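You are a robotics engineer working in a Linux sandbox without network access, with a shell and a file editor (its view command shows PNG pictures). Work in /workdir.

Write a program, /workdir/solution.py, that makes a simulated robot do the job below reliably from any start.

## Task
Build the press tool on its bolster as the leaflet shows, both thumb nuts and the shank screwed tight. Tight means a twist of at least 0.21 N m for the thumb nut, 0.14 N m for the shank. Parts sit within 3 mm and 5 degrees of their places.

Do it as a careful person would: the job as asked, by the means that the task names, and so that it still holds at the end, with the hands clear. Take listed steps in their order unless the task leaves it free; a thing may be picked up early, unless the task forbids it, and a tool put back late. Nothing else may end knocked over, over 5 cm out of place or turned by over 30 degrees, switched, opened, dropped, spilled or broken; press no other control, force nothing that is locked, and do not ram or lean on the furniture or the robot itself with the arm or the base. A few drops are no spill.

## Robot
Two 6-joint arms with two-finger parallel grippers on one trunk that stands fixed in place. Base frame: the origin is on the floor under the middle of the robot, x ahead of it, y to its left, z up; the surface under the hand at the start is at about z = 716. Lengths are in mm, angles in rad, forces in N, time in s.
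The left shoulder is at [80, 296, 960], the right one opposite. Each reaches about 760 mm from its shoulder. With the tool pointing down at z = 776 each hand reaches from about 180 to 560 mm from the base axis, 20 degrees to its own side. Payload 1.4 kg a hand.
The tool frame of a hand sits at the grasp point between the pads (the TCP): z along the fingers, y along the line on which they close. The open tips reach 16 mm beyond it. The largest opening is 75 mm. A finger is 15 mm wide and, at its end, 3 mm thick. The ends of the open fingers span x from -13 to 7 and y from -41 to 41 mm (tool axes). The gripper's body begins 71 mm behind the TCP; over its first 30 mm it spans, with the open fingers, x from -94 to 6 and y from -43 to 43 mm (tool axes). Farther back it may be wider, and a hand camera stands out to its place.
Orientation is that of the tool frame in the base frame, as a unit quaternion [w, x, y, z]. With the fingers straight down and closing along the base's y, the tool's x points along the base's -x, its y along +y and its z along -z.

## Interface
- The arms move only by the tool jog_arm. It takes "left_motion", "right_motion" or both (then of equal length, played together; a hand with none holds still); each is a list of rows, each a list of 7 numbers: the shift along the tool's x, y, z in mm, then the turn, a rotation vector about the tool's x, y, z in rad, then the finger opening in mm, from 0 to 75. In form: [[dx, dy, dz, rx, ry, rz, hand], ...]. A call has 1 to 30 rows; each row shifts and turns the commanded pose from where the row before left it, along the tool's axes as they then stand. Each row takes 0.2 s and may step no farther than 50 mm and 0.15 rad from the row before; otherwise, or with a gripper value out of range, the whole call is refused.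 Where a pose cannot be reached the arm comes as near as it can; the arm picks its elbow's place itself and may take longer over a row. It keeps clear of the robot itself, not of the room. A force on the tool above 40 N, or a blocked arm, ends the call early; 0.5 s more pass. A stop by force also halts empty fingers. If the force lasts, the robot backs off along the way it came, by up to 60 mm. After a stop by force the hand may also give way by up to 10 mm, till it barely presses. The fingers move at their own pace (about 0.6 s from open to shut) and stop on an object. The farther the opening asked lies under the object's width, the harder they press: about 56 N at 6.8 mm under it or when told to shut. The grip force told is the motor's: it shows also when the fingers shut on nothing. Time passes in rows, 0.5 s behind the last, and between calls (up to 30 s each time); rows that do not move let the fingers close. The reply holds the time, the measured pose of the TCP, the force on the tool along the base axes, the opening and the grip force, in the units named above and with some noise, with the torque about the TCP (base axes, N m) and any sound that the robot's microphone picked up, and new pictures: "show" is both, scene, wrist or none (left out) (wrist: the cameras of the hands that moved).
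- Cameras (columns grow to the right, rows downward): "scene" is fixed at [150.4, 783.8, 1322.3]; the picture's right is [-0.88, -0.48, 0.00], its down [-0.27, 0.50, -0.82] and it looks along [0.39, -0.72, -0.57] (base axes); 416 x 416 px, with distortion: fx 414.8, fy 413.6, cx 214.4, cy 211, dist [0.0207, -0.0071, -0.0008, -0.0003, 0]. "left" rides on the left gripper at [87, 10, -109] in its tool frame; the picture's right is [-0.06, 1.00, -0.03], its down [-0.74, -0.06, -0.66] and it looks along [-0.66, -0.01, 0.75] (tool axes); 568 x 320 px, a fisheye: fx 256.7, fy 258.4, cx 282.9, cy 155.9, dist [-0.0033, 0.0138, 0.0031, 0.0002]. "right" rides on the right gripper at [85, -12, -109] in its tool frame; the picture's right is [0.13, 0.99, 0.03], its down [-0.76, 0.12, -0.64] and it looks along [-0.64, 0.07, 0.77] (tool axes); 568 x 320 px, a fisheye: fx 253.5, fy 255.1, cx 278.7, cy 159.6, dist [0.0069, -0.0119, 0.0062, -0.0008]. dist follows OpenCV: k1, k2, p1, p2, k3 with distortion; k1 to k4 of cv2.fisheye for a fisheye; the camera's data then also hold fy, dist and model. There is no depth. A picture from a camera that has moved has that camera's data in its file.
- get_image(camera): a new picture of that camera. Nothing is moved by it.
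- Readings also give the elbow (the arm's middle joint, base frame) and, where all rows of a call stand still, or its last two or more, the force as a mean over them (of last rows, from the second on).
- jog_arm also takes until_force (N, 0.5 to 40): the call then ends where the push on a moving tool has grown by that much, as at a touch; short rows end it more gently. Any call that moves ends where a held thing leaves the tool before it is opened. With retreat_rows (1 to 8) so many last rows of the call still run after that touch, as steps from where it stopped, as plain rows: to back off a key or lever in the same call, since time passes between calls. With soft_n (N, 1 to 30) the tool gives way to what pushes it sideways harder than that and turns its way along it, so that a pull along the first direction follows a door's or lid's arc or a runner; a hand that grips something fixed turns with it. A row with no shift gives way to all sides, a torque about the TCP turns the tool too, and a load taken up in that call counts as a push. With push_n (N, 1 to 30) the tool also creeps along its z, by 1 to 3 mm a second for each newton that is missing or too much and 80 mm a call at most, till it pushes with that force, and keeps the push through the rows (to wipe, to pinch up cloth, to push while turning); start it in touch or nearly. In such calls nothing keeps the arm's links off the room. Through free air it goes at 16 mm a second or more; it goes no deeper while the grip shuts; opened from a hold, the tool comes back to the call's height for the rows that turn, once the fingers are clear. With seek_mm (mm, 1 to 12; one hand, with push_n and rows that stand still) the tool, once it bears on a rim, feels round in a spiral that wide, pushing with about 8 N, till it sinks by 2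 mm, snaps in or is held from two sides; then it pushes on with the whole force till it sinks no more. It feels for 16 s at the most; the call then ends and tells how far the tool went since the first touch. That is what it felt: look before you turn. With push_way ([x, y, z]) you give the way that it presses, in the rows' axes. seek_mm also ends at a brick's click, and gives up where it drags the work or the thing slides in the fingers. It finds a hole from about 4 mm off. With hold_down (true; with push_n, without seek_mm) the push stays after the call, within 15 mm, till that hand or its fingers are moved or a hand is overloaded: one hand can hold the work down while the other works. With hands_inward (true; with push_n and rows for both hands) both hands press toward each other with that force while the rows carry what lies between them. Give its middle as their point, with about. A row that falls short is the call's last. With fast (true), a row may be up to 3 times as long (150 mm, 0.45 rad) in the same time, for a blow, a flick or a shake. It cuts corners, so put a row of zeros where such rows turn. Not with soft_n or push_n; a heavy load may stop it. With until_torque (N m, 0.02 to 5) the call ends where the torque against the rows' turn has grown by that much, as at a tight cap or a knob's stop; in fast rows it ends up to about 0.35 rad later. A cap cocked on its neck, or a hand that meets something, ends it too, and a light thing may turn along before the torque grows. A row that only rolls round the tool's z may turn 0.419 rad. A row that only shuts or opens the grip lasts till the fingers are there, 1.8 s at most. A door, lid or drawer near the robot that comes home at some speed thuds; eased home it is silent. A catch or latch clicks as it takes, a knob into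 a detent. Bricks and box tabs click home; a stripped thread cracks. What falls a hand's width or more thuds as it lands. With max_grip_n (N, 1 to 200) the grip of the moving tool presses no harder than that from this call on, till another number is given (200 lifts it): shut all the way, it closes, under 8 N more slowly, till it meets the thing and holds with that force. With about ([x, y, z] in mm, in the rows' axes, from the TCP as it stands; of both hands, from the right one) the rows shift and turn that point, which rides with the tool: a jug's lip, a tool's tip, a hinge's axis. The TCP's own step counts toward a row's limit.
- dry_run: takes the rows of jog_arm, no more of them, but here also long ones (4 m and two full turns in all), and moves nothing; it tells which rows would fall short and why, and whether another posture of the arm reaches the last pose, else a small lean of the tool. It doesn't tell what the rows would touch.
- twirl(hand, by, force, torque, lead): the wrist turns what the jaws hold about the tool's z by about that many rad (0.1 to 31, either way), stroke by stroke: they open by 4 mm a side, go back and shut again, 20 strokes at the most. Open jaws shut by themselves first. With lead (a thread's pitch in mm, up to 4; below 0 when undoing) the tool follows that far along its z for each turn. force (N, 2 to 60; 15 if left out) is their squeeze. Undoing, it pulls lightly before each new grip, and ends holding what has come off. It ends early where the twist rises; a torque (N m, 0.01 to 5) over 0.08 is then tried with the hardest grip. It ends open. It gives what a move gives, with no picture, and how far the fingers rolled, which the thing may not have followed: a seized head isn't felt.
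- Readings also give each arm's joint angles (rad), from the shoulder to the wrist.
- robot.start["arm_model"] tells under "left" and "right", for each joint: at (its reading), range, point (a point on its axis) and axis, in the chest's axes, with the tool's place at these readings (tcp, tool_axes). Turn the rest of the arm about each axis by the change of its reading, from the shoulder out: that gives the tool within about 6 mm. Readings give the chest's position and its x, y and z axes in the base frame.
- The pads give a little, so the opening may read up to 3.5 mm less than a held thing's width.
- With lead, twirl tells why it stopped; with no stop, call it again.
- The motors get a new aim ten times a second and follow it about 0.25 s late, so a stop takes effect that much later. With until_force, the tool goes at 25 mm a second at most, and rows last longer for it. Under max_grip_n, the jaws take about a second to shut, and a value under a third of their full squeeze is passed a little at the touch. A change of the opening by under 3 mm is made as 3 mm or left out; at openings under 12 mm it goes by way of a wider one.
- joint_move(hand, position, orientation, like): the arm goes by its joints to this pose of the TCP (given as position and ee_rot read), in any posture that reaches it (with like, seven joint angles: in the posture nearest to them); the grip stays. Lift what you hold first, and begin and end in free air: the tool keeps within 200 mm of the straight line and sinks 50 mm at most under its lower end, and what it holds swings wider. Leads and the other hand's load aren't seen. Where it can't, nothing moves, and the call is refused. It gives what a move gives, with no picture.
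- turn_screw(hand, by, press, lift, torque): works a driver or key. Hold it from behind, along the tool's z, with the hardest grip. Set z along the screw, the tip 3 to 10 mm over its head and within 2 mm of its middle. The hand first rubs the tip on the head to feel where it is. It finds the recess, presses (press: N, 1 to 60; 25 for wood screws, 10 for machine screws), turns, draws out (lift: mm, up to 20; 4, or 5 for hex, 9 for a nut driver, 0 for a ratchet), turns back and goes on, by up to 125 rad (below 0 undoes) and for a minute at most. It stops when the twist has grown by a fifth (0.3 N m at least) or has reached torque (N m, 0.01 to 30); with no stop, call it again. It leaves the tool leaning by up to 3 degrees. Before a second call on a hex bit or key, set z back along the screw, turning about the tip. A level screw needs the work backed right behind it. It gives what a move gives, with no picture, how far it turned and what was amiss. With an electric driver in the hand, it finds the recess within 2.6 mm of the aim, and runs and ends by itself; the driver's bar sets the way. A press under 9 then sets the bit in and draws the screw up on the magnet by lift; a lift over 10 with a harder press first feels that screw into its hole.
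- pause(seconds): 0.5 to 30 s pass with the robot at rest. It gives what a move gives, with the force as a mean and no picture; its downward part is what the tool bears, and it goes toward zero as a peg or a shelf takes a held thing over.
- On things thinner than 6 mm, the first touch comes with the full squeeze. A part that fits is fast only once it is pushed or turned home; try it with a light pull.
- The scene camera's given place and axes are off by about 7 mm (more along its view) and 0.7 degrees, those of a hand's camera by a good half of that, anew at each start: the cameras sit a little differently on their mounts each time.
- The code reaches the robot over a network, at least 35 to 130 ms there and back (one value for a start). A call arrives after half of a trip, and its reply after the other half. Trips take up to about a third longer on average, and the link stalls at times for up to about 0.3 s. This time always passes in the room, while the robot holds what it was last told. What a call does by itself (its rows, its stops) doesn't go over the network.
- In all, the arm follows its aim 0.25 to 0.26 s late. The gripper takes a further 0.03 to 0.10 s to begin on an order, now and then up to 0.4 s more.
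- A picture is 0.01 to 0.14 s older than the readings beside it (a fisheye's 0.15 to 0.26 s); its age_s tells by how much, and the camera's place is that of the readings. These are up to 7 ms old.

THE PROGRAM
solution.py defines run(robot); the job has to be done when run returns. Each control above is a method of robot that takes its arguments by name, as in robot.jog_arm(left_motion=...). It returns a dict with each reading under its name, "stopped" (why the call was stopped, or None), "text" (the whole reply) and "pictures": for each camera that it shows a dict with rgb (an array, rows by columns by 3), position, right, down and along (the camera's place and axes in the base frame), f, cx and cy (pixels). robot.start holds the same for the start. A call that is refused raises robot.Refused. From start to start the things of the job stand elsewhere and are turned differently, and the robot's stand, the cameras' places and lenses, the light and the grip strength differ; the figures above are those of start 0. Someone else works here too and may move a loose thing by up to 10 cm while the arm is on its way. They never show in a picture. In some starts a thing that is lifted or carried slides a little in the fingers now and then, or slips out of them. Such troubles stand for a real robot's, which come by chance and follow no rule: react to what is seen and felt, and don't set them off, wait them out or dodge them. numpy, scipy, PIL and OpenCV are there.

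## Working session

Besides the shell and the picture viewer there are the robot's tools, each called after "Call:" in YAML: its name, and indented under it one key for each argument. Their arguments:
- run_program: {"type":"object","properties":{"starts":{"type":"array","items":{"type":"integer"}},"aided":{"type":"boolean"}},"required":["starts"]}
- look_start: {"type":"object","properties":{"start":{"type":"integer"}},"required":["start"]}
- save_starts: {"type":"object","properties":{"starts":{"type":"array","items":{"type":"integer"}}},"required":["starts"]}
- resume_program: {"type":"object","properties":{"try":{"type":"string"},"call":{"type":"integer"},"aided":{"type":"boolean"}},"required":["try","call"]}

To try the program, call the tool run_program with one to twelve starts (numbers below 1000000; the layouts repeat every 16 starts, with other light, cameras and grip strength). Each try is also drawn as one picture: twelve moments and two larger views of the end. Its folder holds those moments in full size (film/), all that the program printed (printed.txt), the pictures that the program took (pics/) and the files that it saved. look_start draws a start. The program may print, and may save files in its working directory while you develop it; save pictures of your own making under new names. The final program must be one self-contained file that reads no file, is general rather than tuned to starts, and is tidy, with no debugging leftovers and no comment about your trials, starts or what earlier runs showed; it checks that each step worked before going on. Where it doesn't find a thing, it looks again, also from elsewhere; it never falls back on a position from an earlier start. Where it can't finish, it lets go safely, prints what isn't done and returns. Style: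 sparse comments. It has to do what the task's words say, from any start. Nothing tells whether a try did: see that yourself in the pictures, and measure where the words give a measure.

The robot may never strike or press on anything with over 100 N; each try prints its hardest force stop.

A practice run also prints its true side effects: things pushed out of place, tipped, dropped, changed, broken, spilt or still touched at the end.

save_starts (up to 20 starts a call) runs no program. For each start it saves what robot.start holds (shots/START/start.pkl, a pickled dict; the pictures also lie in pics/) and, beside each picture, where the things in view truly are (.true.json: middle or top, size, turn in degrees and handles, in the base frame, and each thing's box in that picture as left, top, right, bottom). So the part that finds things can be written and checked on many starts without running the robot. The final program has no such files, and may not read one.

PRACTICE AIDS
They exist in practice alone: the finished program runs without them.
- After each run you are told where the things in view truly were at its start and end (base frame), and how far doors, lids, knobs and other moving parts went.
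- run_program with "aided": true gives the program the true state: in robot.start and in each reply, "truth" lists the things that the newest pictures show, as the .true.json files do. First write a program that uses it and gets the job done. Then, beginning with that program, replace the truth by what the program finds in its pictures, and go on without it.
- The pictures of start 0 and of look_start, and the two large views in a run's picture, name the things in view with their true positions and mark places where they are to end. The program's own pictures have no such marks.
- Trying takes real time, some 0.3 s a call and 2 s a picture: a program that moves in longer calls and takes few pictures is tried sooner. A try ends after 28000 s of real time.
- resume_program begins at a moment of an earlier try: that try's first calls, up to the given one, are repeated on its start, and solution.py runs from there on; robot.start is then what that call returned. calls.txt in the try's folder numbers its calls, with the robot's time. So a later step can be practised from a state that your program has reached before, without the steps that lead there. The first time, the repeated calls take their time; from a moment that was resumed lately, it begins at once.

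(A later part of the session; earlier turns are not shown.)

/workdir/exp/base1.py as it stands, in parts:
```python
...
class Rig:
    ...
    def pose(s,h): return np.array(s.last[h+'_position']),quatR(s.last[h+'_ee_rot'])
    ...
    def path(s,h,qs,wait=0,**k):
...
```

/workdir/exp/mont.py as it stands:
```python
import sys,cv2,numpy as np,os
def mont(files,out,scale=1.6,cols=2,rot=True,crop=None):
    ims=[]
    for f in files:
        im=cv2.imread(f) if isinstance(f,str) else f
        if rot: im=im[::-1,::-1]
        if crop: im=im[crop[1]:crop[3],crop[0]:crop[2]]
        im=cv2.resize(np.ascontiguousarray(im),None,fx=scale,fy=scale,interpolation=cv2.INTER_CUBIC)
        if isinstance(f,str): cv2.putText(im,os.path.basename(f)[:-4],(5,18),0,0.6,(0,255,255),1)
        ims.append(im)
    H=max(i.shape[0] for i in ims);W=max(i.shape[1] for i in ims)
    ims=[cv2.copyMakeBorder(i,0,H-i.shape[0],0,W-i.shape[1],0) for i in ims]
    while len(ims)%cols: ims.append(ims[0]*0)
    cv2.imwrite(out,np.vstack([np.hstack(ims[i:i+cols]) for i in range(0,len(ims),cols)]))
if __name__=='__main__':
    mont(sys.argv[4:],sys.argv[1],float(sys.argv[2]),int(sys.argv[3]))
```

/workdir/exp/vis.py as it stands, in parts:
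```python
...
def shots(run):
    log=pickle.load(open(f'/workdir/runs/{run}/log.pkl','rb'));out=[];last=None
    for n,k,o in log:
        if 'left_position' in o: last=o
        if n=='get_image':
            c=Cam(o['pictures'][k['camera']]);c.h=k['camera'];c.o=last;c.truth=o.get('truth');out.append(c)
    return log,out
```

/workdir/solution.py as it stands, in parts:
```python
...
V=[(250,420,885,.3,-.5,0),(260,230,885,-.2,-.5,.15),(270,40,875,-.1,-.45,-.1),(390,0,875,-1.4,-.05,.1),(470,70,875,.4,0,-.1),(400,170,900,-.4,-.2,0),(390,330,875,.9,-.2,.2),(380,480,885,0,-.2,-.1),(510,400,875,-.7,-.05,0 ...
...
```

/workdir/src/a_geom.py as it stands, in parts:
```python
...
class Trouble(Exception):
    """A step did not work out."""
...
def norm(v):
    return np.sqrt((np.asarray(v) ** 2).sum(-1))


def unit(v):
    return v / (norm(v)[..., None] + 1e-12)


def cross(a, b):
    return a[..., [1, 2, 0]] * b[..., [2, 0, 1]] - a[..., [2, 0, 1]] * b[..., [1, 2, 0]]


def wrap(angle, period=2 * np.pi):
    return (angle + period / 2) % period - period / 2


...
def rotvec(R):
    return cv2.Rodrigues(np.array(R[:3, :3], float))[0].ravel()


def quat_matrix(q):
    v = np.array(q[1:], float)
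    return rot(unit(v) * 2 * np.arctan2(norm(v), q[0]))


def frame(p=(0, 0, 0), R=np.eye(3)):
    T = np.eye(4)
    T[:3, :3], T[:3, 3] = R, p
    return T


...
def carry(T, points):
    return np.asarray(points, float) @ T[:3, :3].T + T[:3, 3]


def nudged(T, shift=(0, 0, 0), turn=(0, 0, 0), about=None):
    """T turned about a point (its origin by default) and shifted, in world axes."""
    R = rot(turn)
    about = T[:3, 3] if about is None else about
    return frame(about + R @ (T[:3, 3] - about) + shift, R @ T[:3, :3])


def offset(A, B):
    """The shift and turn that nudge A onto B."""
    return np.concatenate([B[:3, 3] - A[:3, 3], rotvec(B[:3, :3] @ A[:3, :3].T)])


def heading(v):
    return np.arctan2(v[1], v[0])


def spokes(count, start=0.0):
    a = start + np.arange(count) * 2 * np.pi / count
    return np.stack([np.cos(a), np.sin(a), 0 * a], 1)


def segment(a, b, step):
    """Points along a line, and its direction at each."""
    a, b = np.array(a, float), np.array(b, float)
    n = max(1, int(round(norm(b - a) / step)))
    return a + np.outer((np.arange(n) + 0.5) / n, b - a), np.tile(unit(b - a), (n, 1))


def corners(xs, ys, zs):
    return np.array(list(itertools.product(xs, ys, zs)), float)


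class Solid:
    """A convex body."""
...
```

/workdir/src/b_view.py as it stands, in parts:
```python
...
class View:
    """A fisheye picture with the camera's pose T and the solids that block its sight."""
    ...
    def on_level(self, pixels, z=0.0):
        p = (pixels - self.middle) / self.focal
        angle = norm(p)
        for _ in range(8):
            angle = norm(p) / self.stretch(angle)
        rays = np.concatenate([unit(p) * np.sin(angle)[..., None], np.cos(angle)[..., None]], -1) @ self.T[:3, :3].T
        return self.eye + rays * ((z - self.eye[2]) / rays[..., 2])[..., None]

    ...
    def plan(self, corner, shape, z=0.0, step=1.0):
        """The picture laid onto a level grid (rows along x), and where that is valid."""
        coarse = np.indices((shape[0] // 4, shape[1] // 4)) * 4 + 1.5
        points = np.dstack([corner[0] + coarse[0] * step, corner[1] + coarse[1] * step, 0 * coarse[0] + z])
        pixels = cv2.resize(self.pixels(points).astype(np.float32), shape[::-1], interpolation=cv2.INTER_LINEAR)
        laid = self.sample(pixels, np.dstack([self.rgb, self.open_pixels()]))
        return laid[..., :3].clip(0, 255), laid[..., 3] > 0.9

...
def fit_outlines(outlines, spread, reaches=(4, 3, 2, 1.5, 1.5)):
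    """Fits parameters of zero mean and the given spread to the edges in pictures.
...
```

View /workdir/pics/a.png

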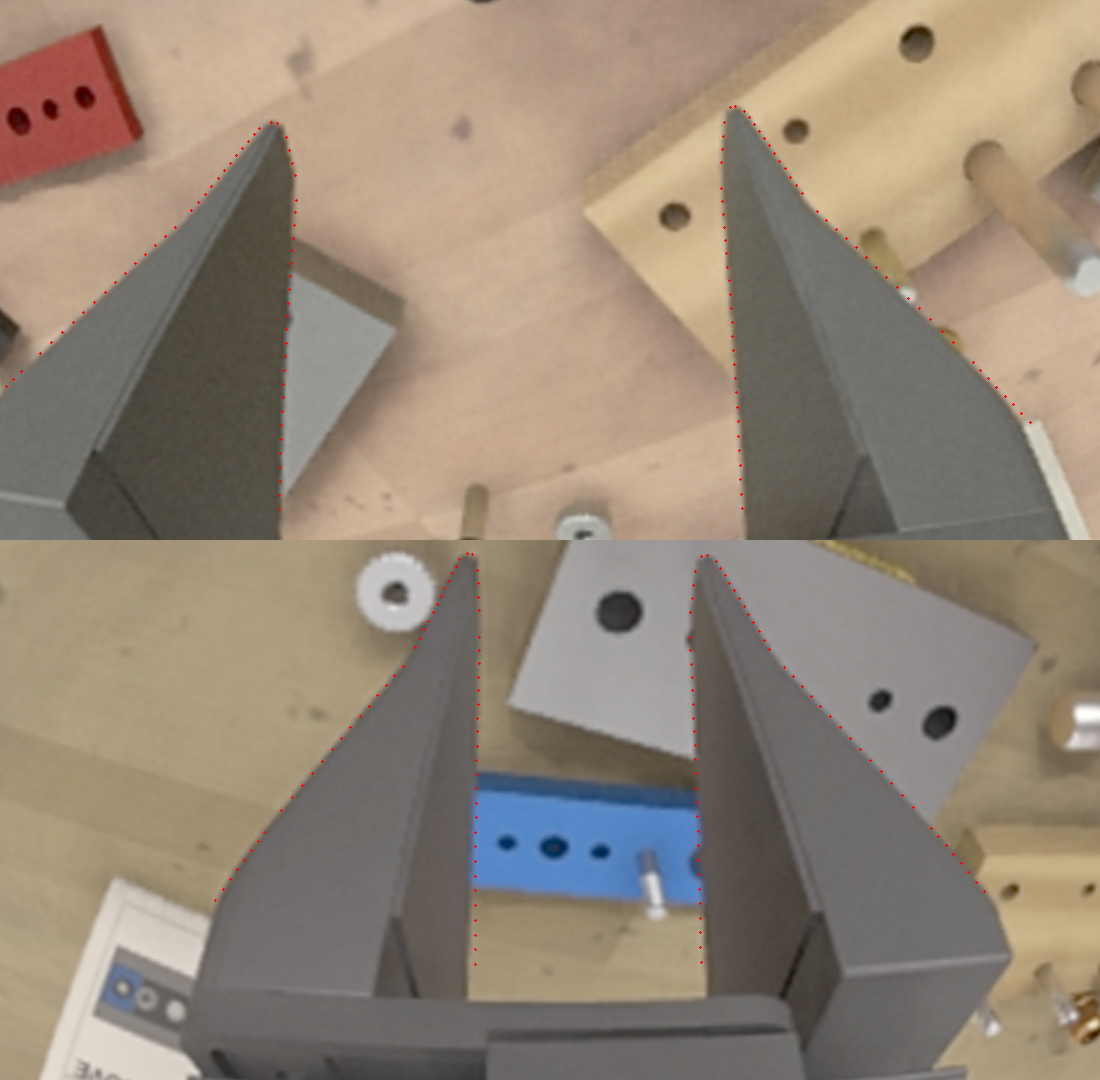

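```bash
cd /workdir; cat > src/c_model.py <<'EOF'
# ---------------------------------------------------------------- the arm's model

JOINTS = [0, 1, 3, 4, 5, 6]
MIDWAY = np.array([0, 0.5, 1.5, 1.1, 1.57, 0])
FRICTION = np.array([7, 28, 17, 13, 14, 14]) * 1e-3  # how far a joint trails its command
BENCH_HEIGHT = 720.0
TIP = 15.5

# Rows: joint offset, give under weight, give under drive, gear error, slack, then base and flange pose.
ERROR_MEAN = 1e-3 * np.array([[0] * 6, [0, 0, 2.8, 5.7, 3, 0], [-3.2, -1.5, -1.7, -1.3, -2.6, -2.7],
                              [1, 10, 8, 4, 3, -2], [0, 0, 0, 1.7, 2.3, 0], [0, 0, 0, 0, -18, 0], [0] * 6])
ERROR_SPREAD = 1e-3 * np.array([[50] * 6, [0.1, 2, 3, 5, 4, 0.1], [0.7] * 6, [4, 10, 10, 8, 6, 3],
                                [0.1, 0.1, 0.1, 1, 1, 0.1], [12e3, 12e3, 15e3, 15, 15, 1], [5e3, 5e3, 7e3, 12, 12, 12]])

# A finger's outline as its camera sees it, with y counted from the pad.
FINGER_OUTLINE = np.array([[-40.8, 0, -34.3], [-8.3, 0, 14.5], [4.8, 0, 15.1], [7.3, 1.85, 12.0],
                           [7.3, 6.6, -14.8], [6.9, 19.2, -44.0], [8.5, 22.8, -57.3]])
FINGER = [[(x, y, TIP) for x in (-8.5, 6) for y in (0, 2.5)] + [(x, y, -15) for x in (-28, 7) for y in (0, 7)],
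          [(x, y, -15) for x in (-28, 7) for y in (0, 7)]
          + [(7, 20, -44), (-48, 14, -44), *corners((-62, 8), (0, 23), (-58, -71))],
          corners((-94, -60), (0, 12), (-58, -71))]
FINGERS = {side: [Solid(np.array(points) * [1, side, 1]) for points in FINGER] for side in (1, -1)}


def camera_pose(picture):
    return frame(picture["position"], rot(rotvec(np.array([picture[k] for k in ("right", "down", "along")]).T)))


class ArmModel:
    """Where the tool is read to be, and where it truly is, for given motor angles."""

    def __init__(self, side, start):
        given = start["arm_model"][side]
        chest = np.array(start["chest position"]) - BENCH_HEIGHT * Z
        self.side = side
        self.zero = np.array(given["at"])[JOINTS]
        self.limits = np.array(given["range"])[JOINTS].T
        self.pivots = np.array(given["point"])[JOINTS] + chest
        self.axes = unit(np.array(given["axis"])[JOINTS])
        self.home = frame(given["tcp"] + chest, rot(rotvec(np.array(given["tool_axes"]).T)))
        self.mount = inv(self.home) @ frame(-BENCH_HEIGHT * Z) @ camera_pose(start["pictures"][side])
        self.base = self.pivots[0] * [1, 1, 0]
        self.error = ERROR_MEAN.copy()
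        self.error_cov = np.diag(ERROR_SPREAD.ravel() ** 2)
        self.bias = np.zeros(6)
        eye = self.mount[:3, 3]
        self.housing = [Solid(corners((-94, 10), (-43, 43), (-66, -101))),
                        Solid(corners((-90, -10), (-34, 34), (-101, -200)))]
        self.camera = [Solid(corners((-14, 14), (-14, 14), (-28, 0))).at(self.mount),
                       Solid(corners((-12, eye[0] + 8), (eye[1] - 8, eye[1] + 8), (eye[2] - 22, eye[2] - 3)))]

    def chain(self, q):
        """The tool's pose as read, its Jacobian and the joints' places."""
        R, t = np.eye(3), np.zeros(3)
        axes, pivots = np.empty((2, 6, 3))
        for i, (axis, pivot, angle) in enumerate(zip(self.axes, self.pivots, q - self.zero)):
            axes[i], pivots[i] = R @ axis, R @ pivot + t
            R = R @ rot(axis * angle)
            t = pivots[i] - R @ pivot
        T = frame(t, R) @ self.home
        return T, np.vstack([cross(axes, T[:3, 3] - pivots).T, axes.T]), pivots

    def error_terms(self, q, lead):
        T, J, pivots = self.chain(q)
        centres = np.vstack([(pivots[1:4] + pivots[2:5]) / 2, pivots[5] + 30 * T[:3, 2]])
        borne = np.array([1.5, 1.0, 0.5, 1.1]) * (np.array([1, 2, 3, 5]) >= np.arange(6)[:, None])
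        levers = borne @ centres - borne.sum(1)[:, None] * pivots
        weight = 9.81e-3 * (cross(levers, -Z) * J[3:].T).sum(1)
        return np.array([np.ones(6), weight, 2 * np.arcsinh(lead / FRICTION / 2), q - MIDWAY, np.tanh(10 * weight)])

    def true_pose(self, q, lead=0.0, slopes=False):
        """The tool's true pose; lead is how far the joints' commands are ahead of them."""
        terms = self.error_terms(q, lead)
        T, J, pivots = self.chain(q + (self.error[:5] * terms).sum(0))
        base, flange = self.error[5:]
        T = nudged(T, base[:3], base[3:], pivots[0]) @ frame(flange[:3], rot(flange[3:]))
        if not slopes:
            return nudged(T, self.bias[:3], self.bias[3:])
        by_base = np.eye(6)
        by_base[:3, 3:] = cross(np.eye(3), T[:3, 3] - pivots[0]).T
        return T, np.hstack([*(J * term for term in terms), by_base, np.kron(np.eye(2), T[:3, :3])])

    def solve(self, T, seed=None, lead=0.0):
        """Motor angles that truly put the tool at T, or None."""
        if seed is None:
            seed = np.array([self.axes[0, 2] * heading(T[:3, 3] - self.base), 0.8, 1.3, 1.0, 1.57, 0])
            seed[5] = -self.axes[5] @ self.home[:3, 2] * wrap(heading(-T[:3, 0]) - heading(T[:3, 3] - self.base))
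        q, aim = np.array(seed, float), T
        for _ in range(4):
            for _ in range(12):
                now, J, _ = self.chain(q)
                scale = np.array([1, 1, 1, 250, 250, 250])
                miss, J = offset(now, aim) * scale, J * scale[:, None]
                if norm(miss) < 0.02:
                    break
                q += np.linalg.solve(J.T @ J + 4 * np.eye(6), J.T @ miss).clip(-0.5, 0.5)
                q[2] = max(q[2], 0.3)
            else:
                return None
            true = self.true_pose(q, lead)
            if norm(offset(true, T) * scale) < 0.1:
                break
            aim = T @ inv(true) @ now
        return q

    def leeway(self, q):
        """How far the nearest joint is from its limit, or the elbow from straight."""
        return -1.0 if q is None else min((q - self.limits[0]).min(), (self.limits[1] - q).min(), q[2] - 0.42)

    def hand(self, gap):
        return [solid.at(frame(side * gap / 2 * Y)) for side in (1, -1) for solid in FINGERS[side]] + self.housing

    def fit_mount(self, pictures):
        """Corrects the camera's place on the hand from (picture, opening) pairs."""
        def outline(gap, x):
            ends = [(FINGER_OUTLINE + (gap + 0.6 + x[6]) / 2 * Y) * [1, side, 1] for side in (1, -1)]
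            lines = [segment(a, b, 2.2) for e in ends for a, b in list(zip(e, e[1:]))[0 if gap > 30 else 2:]]
            points, tangents = (np.vstack(column) for column in zip(*lines))
            return carry(nudged(np.eye(4), x[:3], x[3:6], self.mount[:3, 3]), points), tangents

        views = [(View(picture, self.mount), gap) for picture, gap in pictures]
        x, _, share = fit_outlines(
            lambda x: [(view, *outline(gap, x), lambda y, gap=gap: outline(gap, y)[0]) for view, gap in views],
            [4, 3, 4, 0.005, 0.005, 0.005, 0.3], (14, 10, 7, 5, 3, 2, 2, 1.5))
        if share > 0.55:
            self.mount = inv(nudged(np.eye(4), x[:3], x[3:6], self.mount[:3, 3])) @ self.mount
        return share > 0.55


EOF
cat > src/d_calib.py <<'EOF'
# ---------------------------------------------------------------- calibration on the bench's knots

PLAN_CORNER, PLAN_SHAPE = np.array([60, -700]), (840, 1440)
WOBBLE = np.array([0.6, 0.6, 0.5, 0.002, 0.002, 0.002])  # what the arm's model leaves unexplained


def blur(image, sigma):
    return cv2.GaussianBlur(image, (0, 0), sigma)


def find_knots(view):
    """Pixels of small dark spots with plain wood all round."""
    rgb, valid = view.plan(PLAN_CORNER, PLAN_SHAPE)
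    log = np.log(rgb + 6)
    light = log[..., :2].mean(-1)
    smooth, warmth = blur(light, 1.8), blur(log[..., 0] - log[..., 2], 2)
    spot = blur(light, 4.5) - smooth
    valid = cv2.erode(valid.astype(np.uint8), np.ones((23, 23)), borderValue=0) > 0
    rows, cols = np.nonzero((spot == cv2.dilate(spot, np.ones((9, 9)))) & (spot > 0.014) & (spot < 0.25) & valid)
    ring = (9 * spokes(24)).round().astype(int)
    found = []
    for i, j in zip(rows, cols):
        around = i + ring[:, 0], j + ring[:, 1]
        ray = np.array([*(PLAN_CORNER + [i, j]), 0]) - view.eye
        if (np.ptp(smooth[around]) > min(0.3, 7 * spot[i, j]) or smooth[around].min() < smooth[i, j] + 0.015
                or warmth[around].min() < 0.12 or np.ptp(warmth[around]) > 0.2
                or norm(ray) > 560 or -ray[2] < 0.4 * norm(ray)):
            continue
        s = spot[i - 1:i + 2, j - 1:j + 2]
        twist = (s[0, 2] + s[2, 0] - s[0, 0] - s[2, 2]) / 4
        bend = np.array([[2 * s[1, 1] - s[0, 1] - s[2, 1], twist], [twist, 2 * s[1, 1] - s[1, 0] - s[1, 2]]])
        weak, strong = np.linalg.eigvalsh(bend)
        if weak > strong / 4.5:
            shift = np.linalg.solve(bend, [s[2, 1] - s[0, 1], s[1, 2] - s[1, 0]]) / 2
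            found.append([*(PLAN_CORNER + [i, j] + shift), 0])
    return view.pixels(np.array(found).reshape(-1, 3))


def match_spots(a, b):
    """Index pairs of the spots that two roughly aligned plans have in common."""
    i, j = np.nonzero(norm(a[:, None] - b) < 55)
    if len(i) < 8:
        return []
    best = []
    for angle, scale in itertools.product(np.linspace(-0.13, 0.13, 11), np.linspace(0.91, 1.09, 7)):
        shifts = b[j] - scale * (a[i] - a[i].mean(0)) @ rot(angle * Z)[:2, :2]
        agree = max(cKDTree(shifts).query_ball_point(shifts, 3.5), key=len)
        best = max(best, agree, key=len)
    i, j = i[best], j[best]
    for tolerance in (4, 3, 2, 1.5):
        H = cv2.findHomography(a[i], b[j], cv2.RANSAC, tolerance)[0] if len(i) >= 7 else None
        if H is None:
            return []
        miss, nearest = cKDTree(b).query(cv2.perspectiveTransform(a[None], H)[0])
        i = np.flatnonzero(miss < tolerance)
        j = nearest[i]
    return list(zip(i, j)) if len(i) >= 10 else []


class Shot(View):
    """A hand camera's picture with the arm's state when it was taken."""

    def __init__(self, picture, arm, q, lead, gap):
        super().__init__(picture, None)
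        self.arm, self.q, self.lead, self.gap = arm, q, lead, gap
        self.wobble = np.zeros(6)
        self.settle()
        self.knots = find_knots(self)

    def settle(self):
        T, self.slopes = self.arm.true_pose(self.q, self.lead, slopes=True)
        self.tool = nudged(T, self.wobble[:3], self.wobble[3:])
        self.T = self.tool @ self.arm.mount
        self.blockers = [solid.at(self.tool) for solid in self.arm.hand(self.gap)]

    def sightings(self, which, marks, width):
        """Weighted pixel misses of knots, and their slopes by the tool's pose and by the marks."""
        marks = np.column_stack([marks, np.zeros(len(marks))])
        pixels = self.pixels(marks)
        miss = self.knots[which] - pixels
        weight = (3 / (1 + (norm(miss) / width) ** 2))[:, None]
        by_mark = np.stack([(self.pixels(marks + 0.01 * e) - pixels) * 100 * weight for e in np.eye(3)], -1)
        by_pose = np.concatenate([-by_mark, cross(by_mark, (marks - self.tool[:3, 3])[:, None])], -1)
        return (miss * weight).ravel(), by_pose.reshape(-1, 6), by_mark[..., :2]


def adjust(shots, links, rounds, width):
    """Bundle adjustment of the arms' errors and the linked knots; returns the knots' places."""
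    arms = list(dict.fromkeys(shot.arm for shot in shots))
    places = np.vstack([shot.on_level(shot.knots)[:, :2] for shot in shots])
    graph = sparse.coo_matrix((np.ones(len(links)), np.array(links).T), (len(places),) * 2)
    label = connected_components(graph, directed=False)[1]
    kept = np.flatnonzero(np.bincount(label) >= 2)
    marks = np.array([np.median(places[label == k], 0) for k in kept])
    labels = np.split(label, np.cumsum([len(shot.knots) for shot in shots])[:-1])
    n = ERROR_MEAN.size
    spread = np.concatenate([ERROR_SPREAD.ravel()] * len(arms) + [WOBBLE] * len(shots) + [np.full(marks.size, 50)])
    first_shot, first_mark = n * len(arms), len(spread) - marks.size
    for narrow in np.geomspace(width, 0.6, rounds):
        state = np.concatenate([(arm.error - ERROR_MEAN).ravel() for arm in arms]
                               + [shot.wobble for shot in shots] + [np.zeros(marks.size)])
        H, g = np.diag(spread ** -2), -state / spread ** 2
        for k, (shot, seen) in enumerate(zip(shots, labels)):
            which = np.flatnonzero(np.isin(seen, kept))
            index = np.searchsorted(kept, seen[which])
            miss, by_pose, by_mark = shot.sightings(which, marks[index], narrow)
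            J = np.zeros((len(miss), len(spread)))
            J[:, n * arms.index(shot.arm):][:, :n] = by_pose @ shot.slopes
            J[:, first_shot + 6 * k:][:, :6] = by_pose
            for row, m in enumerate(index):
                J[2 * row:2 * row + 2, first_mark + 2 * m:][:, :2] = by_mark[row]
            H, g = H + J.T @ J, g + J.T @ miss
        step = np.linalg.solve(H, g)
        marks += step[first_mark:].reshape(-1, 2)
        for k, arm in enumerate(arms):
            arm.error += step[n * k:][:n].reshape(-1, 6)
        for k, shot in enumerate(shots):
            shot.wobble += step[first_shot + 6 * k:][:6]
            shot.settle()
    covariance = np.linalg.inv(H[:first_mark, :first_mark])
    for k, arm in enumerate(arms):
        arm.error_cov = covariance[n * k:, n * k:][:n, :n]
    return marks


def calibrate(shots):
    """Calibrates the arms on their pictures; returns the map of knots."""
    first = np.cumsum([0] + [len(shot.knots) for shot in shots])
    places = [shot.on_level(shot.knots)[:, :2].copy() for shot in shots]
    links = [(first[a] + i, first[b] + j) for a in range(len(shots)) for b in range(a)
             for i, j in match_spots(places[a], places[b])]
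    if len(links) < 30:
        raise Trouble("the bench shows too few marks to calibrate on")
    adjust(shots, links, 12, 25)
    places = [shot.on_level(shot.knots)[:, :2].copy() for shot in shots]
    links += [(first[a] + i, first[b] + j) for a in range(len(shots)) for b in range(a)
              if shots[a].arm is not shots[b].arm for i, j in match_spots(places[a], places[b])]
    marks = adjust(shots, links, 8, 25)
    for radius in (3, 2, 1.5):
        tree = cKDTree(np.vstack([shot.on_level(shot.knots) for shot in shots]))
        marks = adjust(shots, sorted(tree.query_pairs(radius)), 4, radius)
    return marks


def locate(shot, marks, slack=1.0):
    """Refines a shot's pose on the map of knots; unless slack is raised, its arm's model learns from it."""
    arm = shot.arm
    own = np.diag((WOBBLE * slack) ** 2)
    prior = np.linalg.inv(shot.slopes @ arm.error_cov @ shot.slopes.T + own)
    tree, which = cKDTree(marks), []
    for radius in (7, 5, 3, 2, 1.5, 1.5):
        gap, nearest = tree.query(shot.on_level(shot.knots)[:, :2])
        which = np.flatnonzero(gap < radius)
        miss, J, _ = shot.sightings(which, marks[nearest[which]], 0.4 * radius)
        shot.wobble += np.linalg.solve(J.T @ J + prior, J.T @ miss - prior @ shot.wobble)
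        shot.settle()
    if slack == 1 and len(which) >= 6:
        gain = arm.error_cov @ shot.slopes.T @ prior
        learnt = gain @ shot.wobble
        arm.error += learnt.reshape(-1, 6)
        arm.error_cov = arm.error_cov - gain @ (np.linalg.inv(prior) - np.linalg.inv(J.T @ J + prior)) @ gain.T
        shot.wobble -= shot.slopes @ learnt
    arm.bias = shot.wobble.copy()
    return len(which)


EOF
cat > exp/off.py <<'EOF'
# offline helpers: load sources, build calibrated surveys
import pickle,glob,sys,time,json,os
sys.path.insert(0,'/workdir/exp')
from mont import mont
for f in sorted(glob.glob('/workdir/src/[a-y]_*.py')): exec(compile(open(f).read(),f,'exec'))
np.set_printoptions(precision=2,suppress=True,linewidth=200)
def readq(arm,o):
    q=np.array(o[arm.side+'_joint angles'])[JOINTS];T,J,_=arm.chain(q)
    w=np.array([10,10,10,1e3,1e3,1e3]);m=offset(T,frame(o[arm.side+'_position']-BENCH_HEIGHT*Z,quat_matrix(o[arm.side+'_ee_rot'])))*w;J=J*w[:,None]
    return q+np.linalg.solve(J.T@J+1e6*np.eye(6),J.T@m)
def load_survey(s,fresh=False):
    fn=f'/workdir/exp/cache/s{s}.pkl'
    if os.path.exists(fn) and not fresh: return pickle.load(open(fn,'rb'))
    log=pickle.load(open(f'/workdir/runs/006_start{s}/log.pkl','rb'));st=log[0][2];shots=[];arms=[]
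    for h in('left','right'):
        arm=ArmModel(h,st);V=[];arms.append(arm)
        for n,k,o in log:
            if 'left_position' in o: last=o
            if n=='get_image' and k['camera']==h: V.append((o['pictures'][h],last))
        assert arm.fit_mount([(V[i][0],V[i][1][h+'_finger_gap']) for i in(2,3,7,8,9)])
        for p,o in V:
            if o[h+'_finger_gap']<5:
                q=readq(arm,o);shots.append(Shot(p,arm,q,o['qc'][h]-q,0))
    marks=calibrate(shots)
    os.makedirs('/workdir/exp/cache',exist_ok=True)
    r=(arms,shots,marks,st['truth']);pickle.dump(r,open(fn,'wb'));return r
def u8(a,g=1.): return (255*(np.clip(a,0,255)/255)**g).astype(np.uint8)[...,::-1].copy()
EOF
cat > exp/t1.py <<'EOF'
from off import *
for s in map(int,sys.argv[1:]):
    t=time.time();arms,shots,marks,truth=load_survey(s,True)
    tr=cKDTree(marks);d=[tr.query(v.on_level(v.knots)[:,:2])[0] for v in shots]
    print(s,round(time.time()-t),len(marks),'inl',[int((x<1.5).sum()) for x in d],'med',np.median(np.concatenate(d)).round(2),'wob',np.std([v.wobble for v in shots],0)*[1,1,1,1e3,1e3,1e3])
    print('    ',arms[0].error[5]*[1,1,1,1e3,1e3,1e3],arms[1].error[5]*[1,1,1,1e3,1e3,1e3])
EOF
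cd exp; export OMP_NUM_THREADS=1; python3 t1.py 0 1 2 3 4 5 > o1 2>&1 & python3 t1.py 6 7 8 9 10 11 > o2 2>&1; wait; cat o1 o2
```

```text
0 6 89 inl [8, 25, 24, 13, 15, 27, 11, 17, 18, 17, 24, 15, 12, 18, 24, 0, 24, 31, 17, 20, 25, 23, 19, 22] med 0.31 wob [0.83 0.79 0.29 1.39 1.03 1.43]
     [ -8.8    4.37  10.01  -2.03 -17.68  -0.01] [  9.    -3.35 -10.26   7.96 -22.13  -0.02]
1 7 110 inl [27, 32, 20, 12, 18, 16, 19, 15, 14, 17, 16, 23, 8, 25, 30, 20, 30, 24, 19, 17, 18, 27, 20, 23] med 0.24 wob [0.24 0.28 0.23 0.51 0.52 1.15]
     [  1.84  -0.2   -4.44   0.71 -20.25  -0.  ] [ -1.95   0.04  -3.97   4.32 -10.87   0.01]
2 5 76 inl [6, 12, 14, 7, 25, 20, 13, 12, 21, 17, 18, 16, 11, 12, 18, 9, 21, 25, 14, 17, 14, 17, 14, 14] med 0.7 wob [0.18 0.25 0.16 0.6  0.55 1.04]
     [ -2.8    0.09  -8.86   3.3  -13.62  -0.01] [  2.75   0.02  -8.9   -1.57 -13.51  -0.  ]
3 5 82 inl [12, 15, 13, 10, 21, 22, 16, 20, 20, 18, 10, 18, 10, 19, 14, 13, 21, 18, 17, 14, 12, 19, 15, 17] med 0.3 wob [0.61 0.32 0.2  0.64 1.14 1.25]
     [  1.1    1.87 -11.12   0.52 -20.44   0.  ] [ -1.01  -2.24  -3.42  -3.43 -13.88  -0.  ]
4 7 92 inl [11, 12, 13, 13, 23, 19, 12, 16, 19, 22, 11, 23, 7, 18, 18, 13, 21, 26, 22, 17, 22, 31, 27, 25] med 0.27 wob [0.28 0.2  0.11 0.38 0.61 1.04]
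     [ -2.85  -0.48  -9.25   0.29 -23.28  -0.01] [  2.87   0.45 -10.03  -2.74 -18.17  -0.01]
5 5 100 inl [17, 18, 23, 11, 21, 23, 12, 23, 25, 23, 14, 23, 18, 32, 21, 13, 20, 24, 16, 20, 24, 26, 19, 24] med 0.21 wob [0.28 0.26 0.14 0.59 0.83 1.06]
     [  2.02  -0.03  -0.25  -1.66 -11.51   0.  ] [ -1.9   -0.02  -0.67   0.36 -15.97   0.  ]
6 7 93 inl [8, 14, 17, 18, 29, 21, 10, 15, 14, 24, 27, 19, 12, 14, 19, 15, 28, 26, 18, 20, 22, 27, 21, 27] med 0.43 wob [0.38 0.27 0.29 0.68 0.95 1.13]
     [  2.84  -0.19  -2.34   2.82 -18.02   0.  ] [ -2.88   0.03  -1.62   0.43 -18.48   0.01]
7 6 105 inl [20, 22, 19, 13, 20, 28, 21, 20, 19, 19, 22, 31, 13, 17, 24, 18, 21, 26, 17, 18, 22, 18, 15, 16] med 0.24 wob [0.26 0.26 0.13 0.54 0.6  1.15]
     [  1.45  -0.31  -8.61   0.31 -14.01   0.  ] [ -1.4    0.29  -5.98  -1.27 -17.19   0.  ]
8 6 97 inl [9, 9, 19, 13, 28, 21, 18, 16, 17, 18, 22, 28, 7, 9, 16, 22, 32, 33, 14, 21, 28, 38, 31, 22] med 0.21 wob [0.49 0.33 0.2  0.75 0.77 1.23]
     [ -2.81   1.97  -0.97   4.31 -15.46  -0.  ] [  2.75  -1.69  -5.84   2.03 -23.32  -0.01]
9 6 114 inl [15, 17, 25, 19, 35, 30, 16, 15, 25, 30, 21, 31, 9, 21, 21, 17, 27, 32, 17, 22, 23, 32, 29, 26] med 0.36 wob [0.4  0.31 0.18 0.67 0.65 0.95]
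     [ -0.73   0.31  -0.35  -1.88 -14.35  -0.  ] [  0.65  -0.16  -1.77   0.28 -11.5   -0.  ]
10 7 87 inl [9, 15, 17, 12, 23, 27, 13, 18, 21, 21, 12, 20, 9, 21, 13, 15, 19, 23, 19, 13, 18, 22, 25, 13] med 0.46 wob [0.54 0.43 0.25 0.74 0.67 1.5 ]
     [ -2.93   0.77  -6.77   2.82 -10.51  -0.  ] [  3.05  -0.55 -10.39  -2.08 -23.04  -0.01]
11 5 89 inl [15, 23, 21, 9, 16, 23, 13, 19, 15, 16, 14, 21, 16, 25, 18, 9, 14, 19, 16, 22, 23, 16, 10, 18] med 0.41 wob [0.28 0.35 0.17 0.54 0.85 1.1 ]
     [  4.64  -1.69  -1.2    3.25 -22.6    0.01] [ -4.42   1.25  -1.94   0.82 -11.09   0.01]
```

```bash
cd /workdir && ls && wc -l src/* exp/*.py && cat src/a_geom.py
```

```text
exp
pics
runs
shots
solution.py
src
start0
truths.txt
  121 src/a_geom.py
  131 src/b_view.py
  129 src/c_model.py
  166 src/d_calib.py
   17 exp/a1.py
   91 exp/ba.py
   42 exp/base0.py
   74 exp/base1.py
   17 exp/fing.py
   45 exp/fing2.py
   32 exp/fit.py
   47 exp/fit2.py
   33 exp/kin.py
   16 exp/mont.py
   27 exp/off.py
    6 exp/t1.py
   36 exp/vis.py
 1030 total
"""Builds the press tool on its bolster with two soft arms and their hand cameras.

Lengths are in mm. The world frame is the base frame with the bench top at z = 0.
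Knots in the bench top calibrate the arms; parts are found by fitting their outlines.
"""
import itertools

import cv2
import numpy as np
from scipy import ndimage, sparse
from scipy.sparse.csgraph import connected_components
from scipy.spatial import ConvexHull, cKDTree

X, Y, Z = np.eye(3)


class Trouble(Exception):
    """A step did not work out."""


# ---------------------------------------------------------------- geometry

def norm(v):
    return np.sqrt((np.asarray(v) ** 2).sum(-1))


def unit(v):
    return v / (norm(v)[..., None] + 1e-12)


def cross(a, b):
    return a[..., [1, 2, 0]] * b[..., [2, 0, 1]] - a[..., [2, 0, 1]] * b[..., [1, 2, 0]]


def wrap(angle, period=2 * np.pi):
    return (angle + period / 2) % period - period / 2


def rot(v):
    return cv2.Rodrigues(np.array(v, float))[0]


def rotvec(R):
    return cv2.Rodrigues(np.array(R[:3, :3], float))[0].ravel()


def quat_matrix(q):
    v = np.array(q[1:], float)
    return rot(unit(v) * 2 * np.arctan2(norm(v), q[0]))


def frame(p=(0, 0, 0), R=np.eye(3)):
    T = np.eye(4)
    T[:3, :3], T[:3, 3] = R, p
    return T


def inv(T):
    return frame(-T[:3, :3].T @ T[:3, 3], T[:3, :3].T)


def carry(T, points):
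    return np.asarray(points, float) @ T[:3, :3].T + T[:3, 3]


def nudged(T, shift=(0, 0, 0), turn=(0, 0, 0), about=None):
    """T turned about a point (its origin by default) and shifted, in world axes."""
    R = rot(turn)
    about = T[:3, 3] if about is None else about
    return frame(about + R @ (T[:3, 3] - about) + shift, R @ T[:3, :3])


def offset(A, B):
    """The shift and turn that nudge A onto B."""
    return np.concatenate([B[:3, 3] - A[:3, 3], rotvec(B[:3, :3] @ A[:3, :3].T)])


def heading(v):
    return np.arctan2(v[1], v[0])


def spokes(count, start=0.0):
    a = start + np.arange(count) * 2 * np.pi / count
    return np.stack([np.cos(a), np.sin(a), 0 * a], 1)


def segment(a, b, step):
    """Points along a line, and its direction at each."""
    a, b = np.array(a, float), np.array(b, float)
    n = max(1, int(round(norm(b - a) / step)))
    return a + np.outer((np.arange(n) + 0.5) / n, b - a), np.tile(unit(b - a), (n, 1))


def corners(xs, ys, zs):
    return np.array(list(itertools.product(xs, ys, zs)), float)


class Solid:
    """A convex body."""

    def __init__(self, points, planes=None):
        self.points = np.asarray(points, float)
        self.planes = np.unique(ConvexHull(self.points).equations.round(6), axis=0) if planes is None else planes
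        self.centre = (self.points.max(0) + self.points.min(0)) / 2
        self.radius = norm(self.points - self.centre).max()

    def at(self, T):
        normals = self.planes[:, :3] @ T[:3, :3].T
        return Solid(carry(T, self.points), np.column_stack([normals, self.planes[:, 3] - normals @ T[:3, 3]]))

    def distance(self, points):
        return (points @ self.planes[:, :3].T + self.planes[:, 3]).max(-1)

    def hides(self, eye, points, grow=0.0):
        """Which of the points lie behind or in the body as seen from eye."""
        room = grow - self.planes[:, :3] @ eye - self.planes[:, 3]
        rate = (points - eye) @ self.planes[:, :3].T + 1e-9
        t = room / rate
        return np.where(rate < 0, t, 0).max(-1) < np.where(rate > 0, t, 1).min(-1).clip(None, 1)
```

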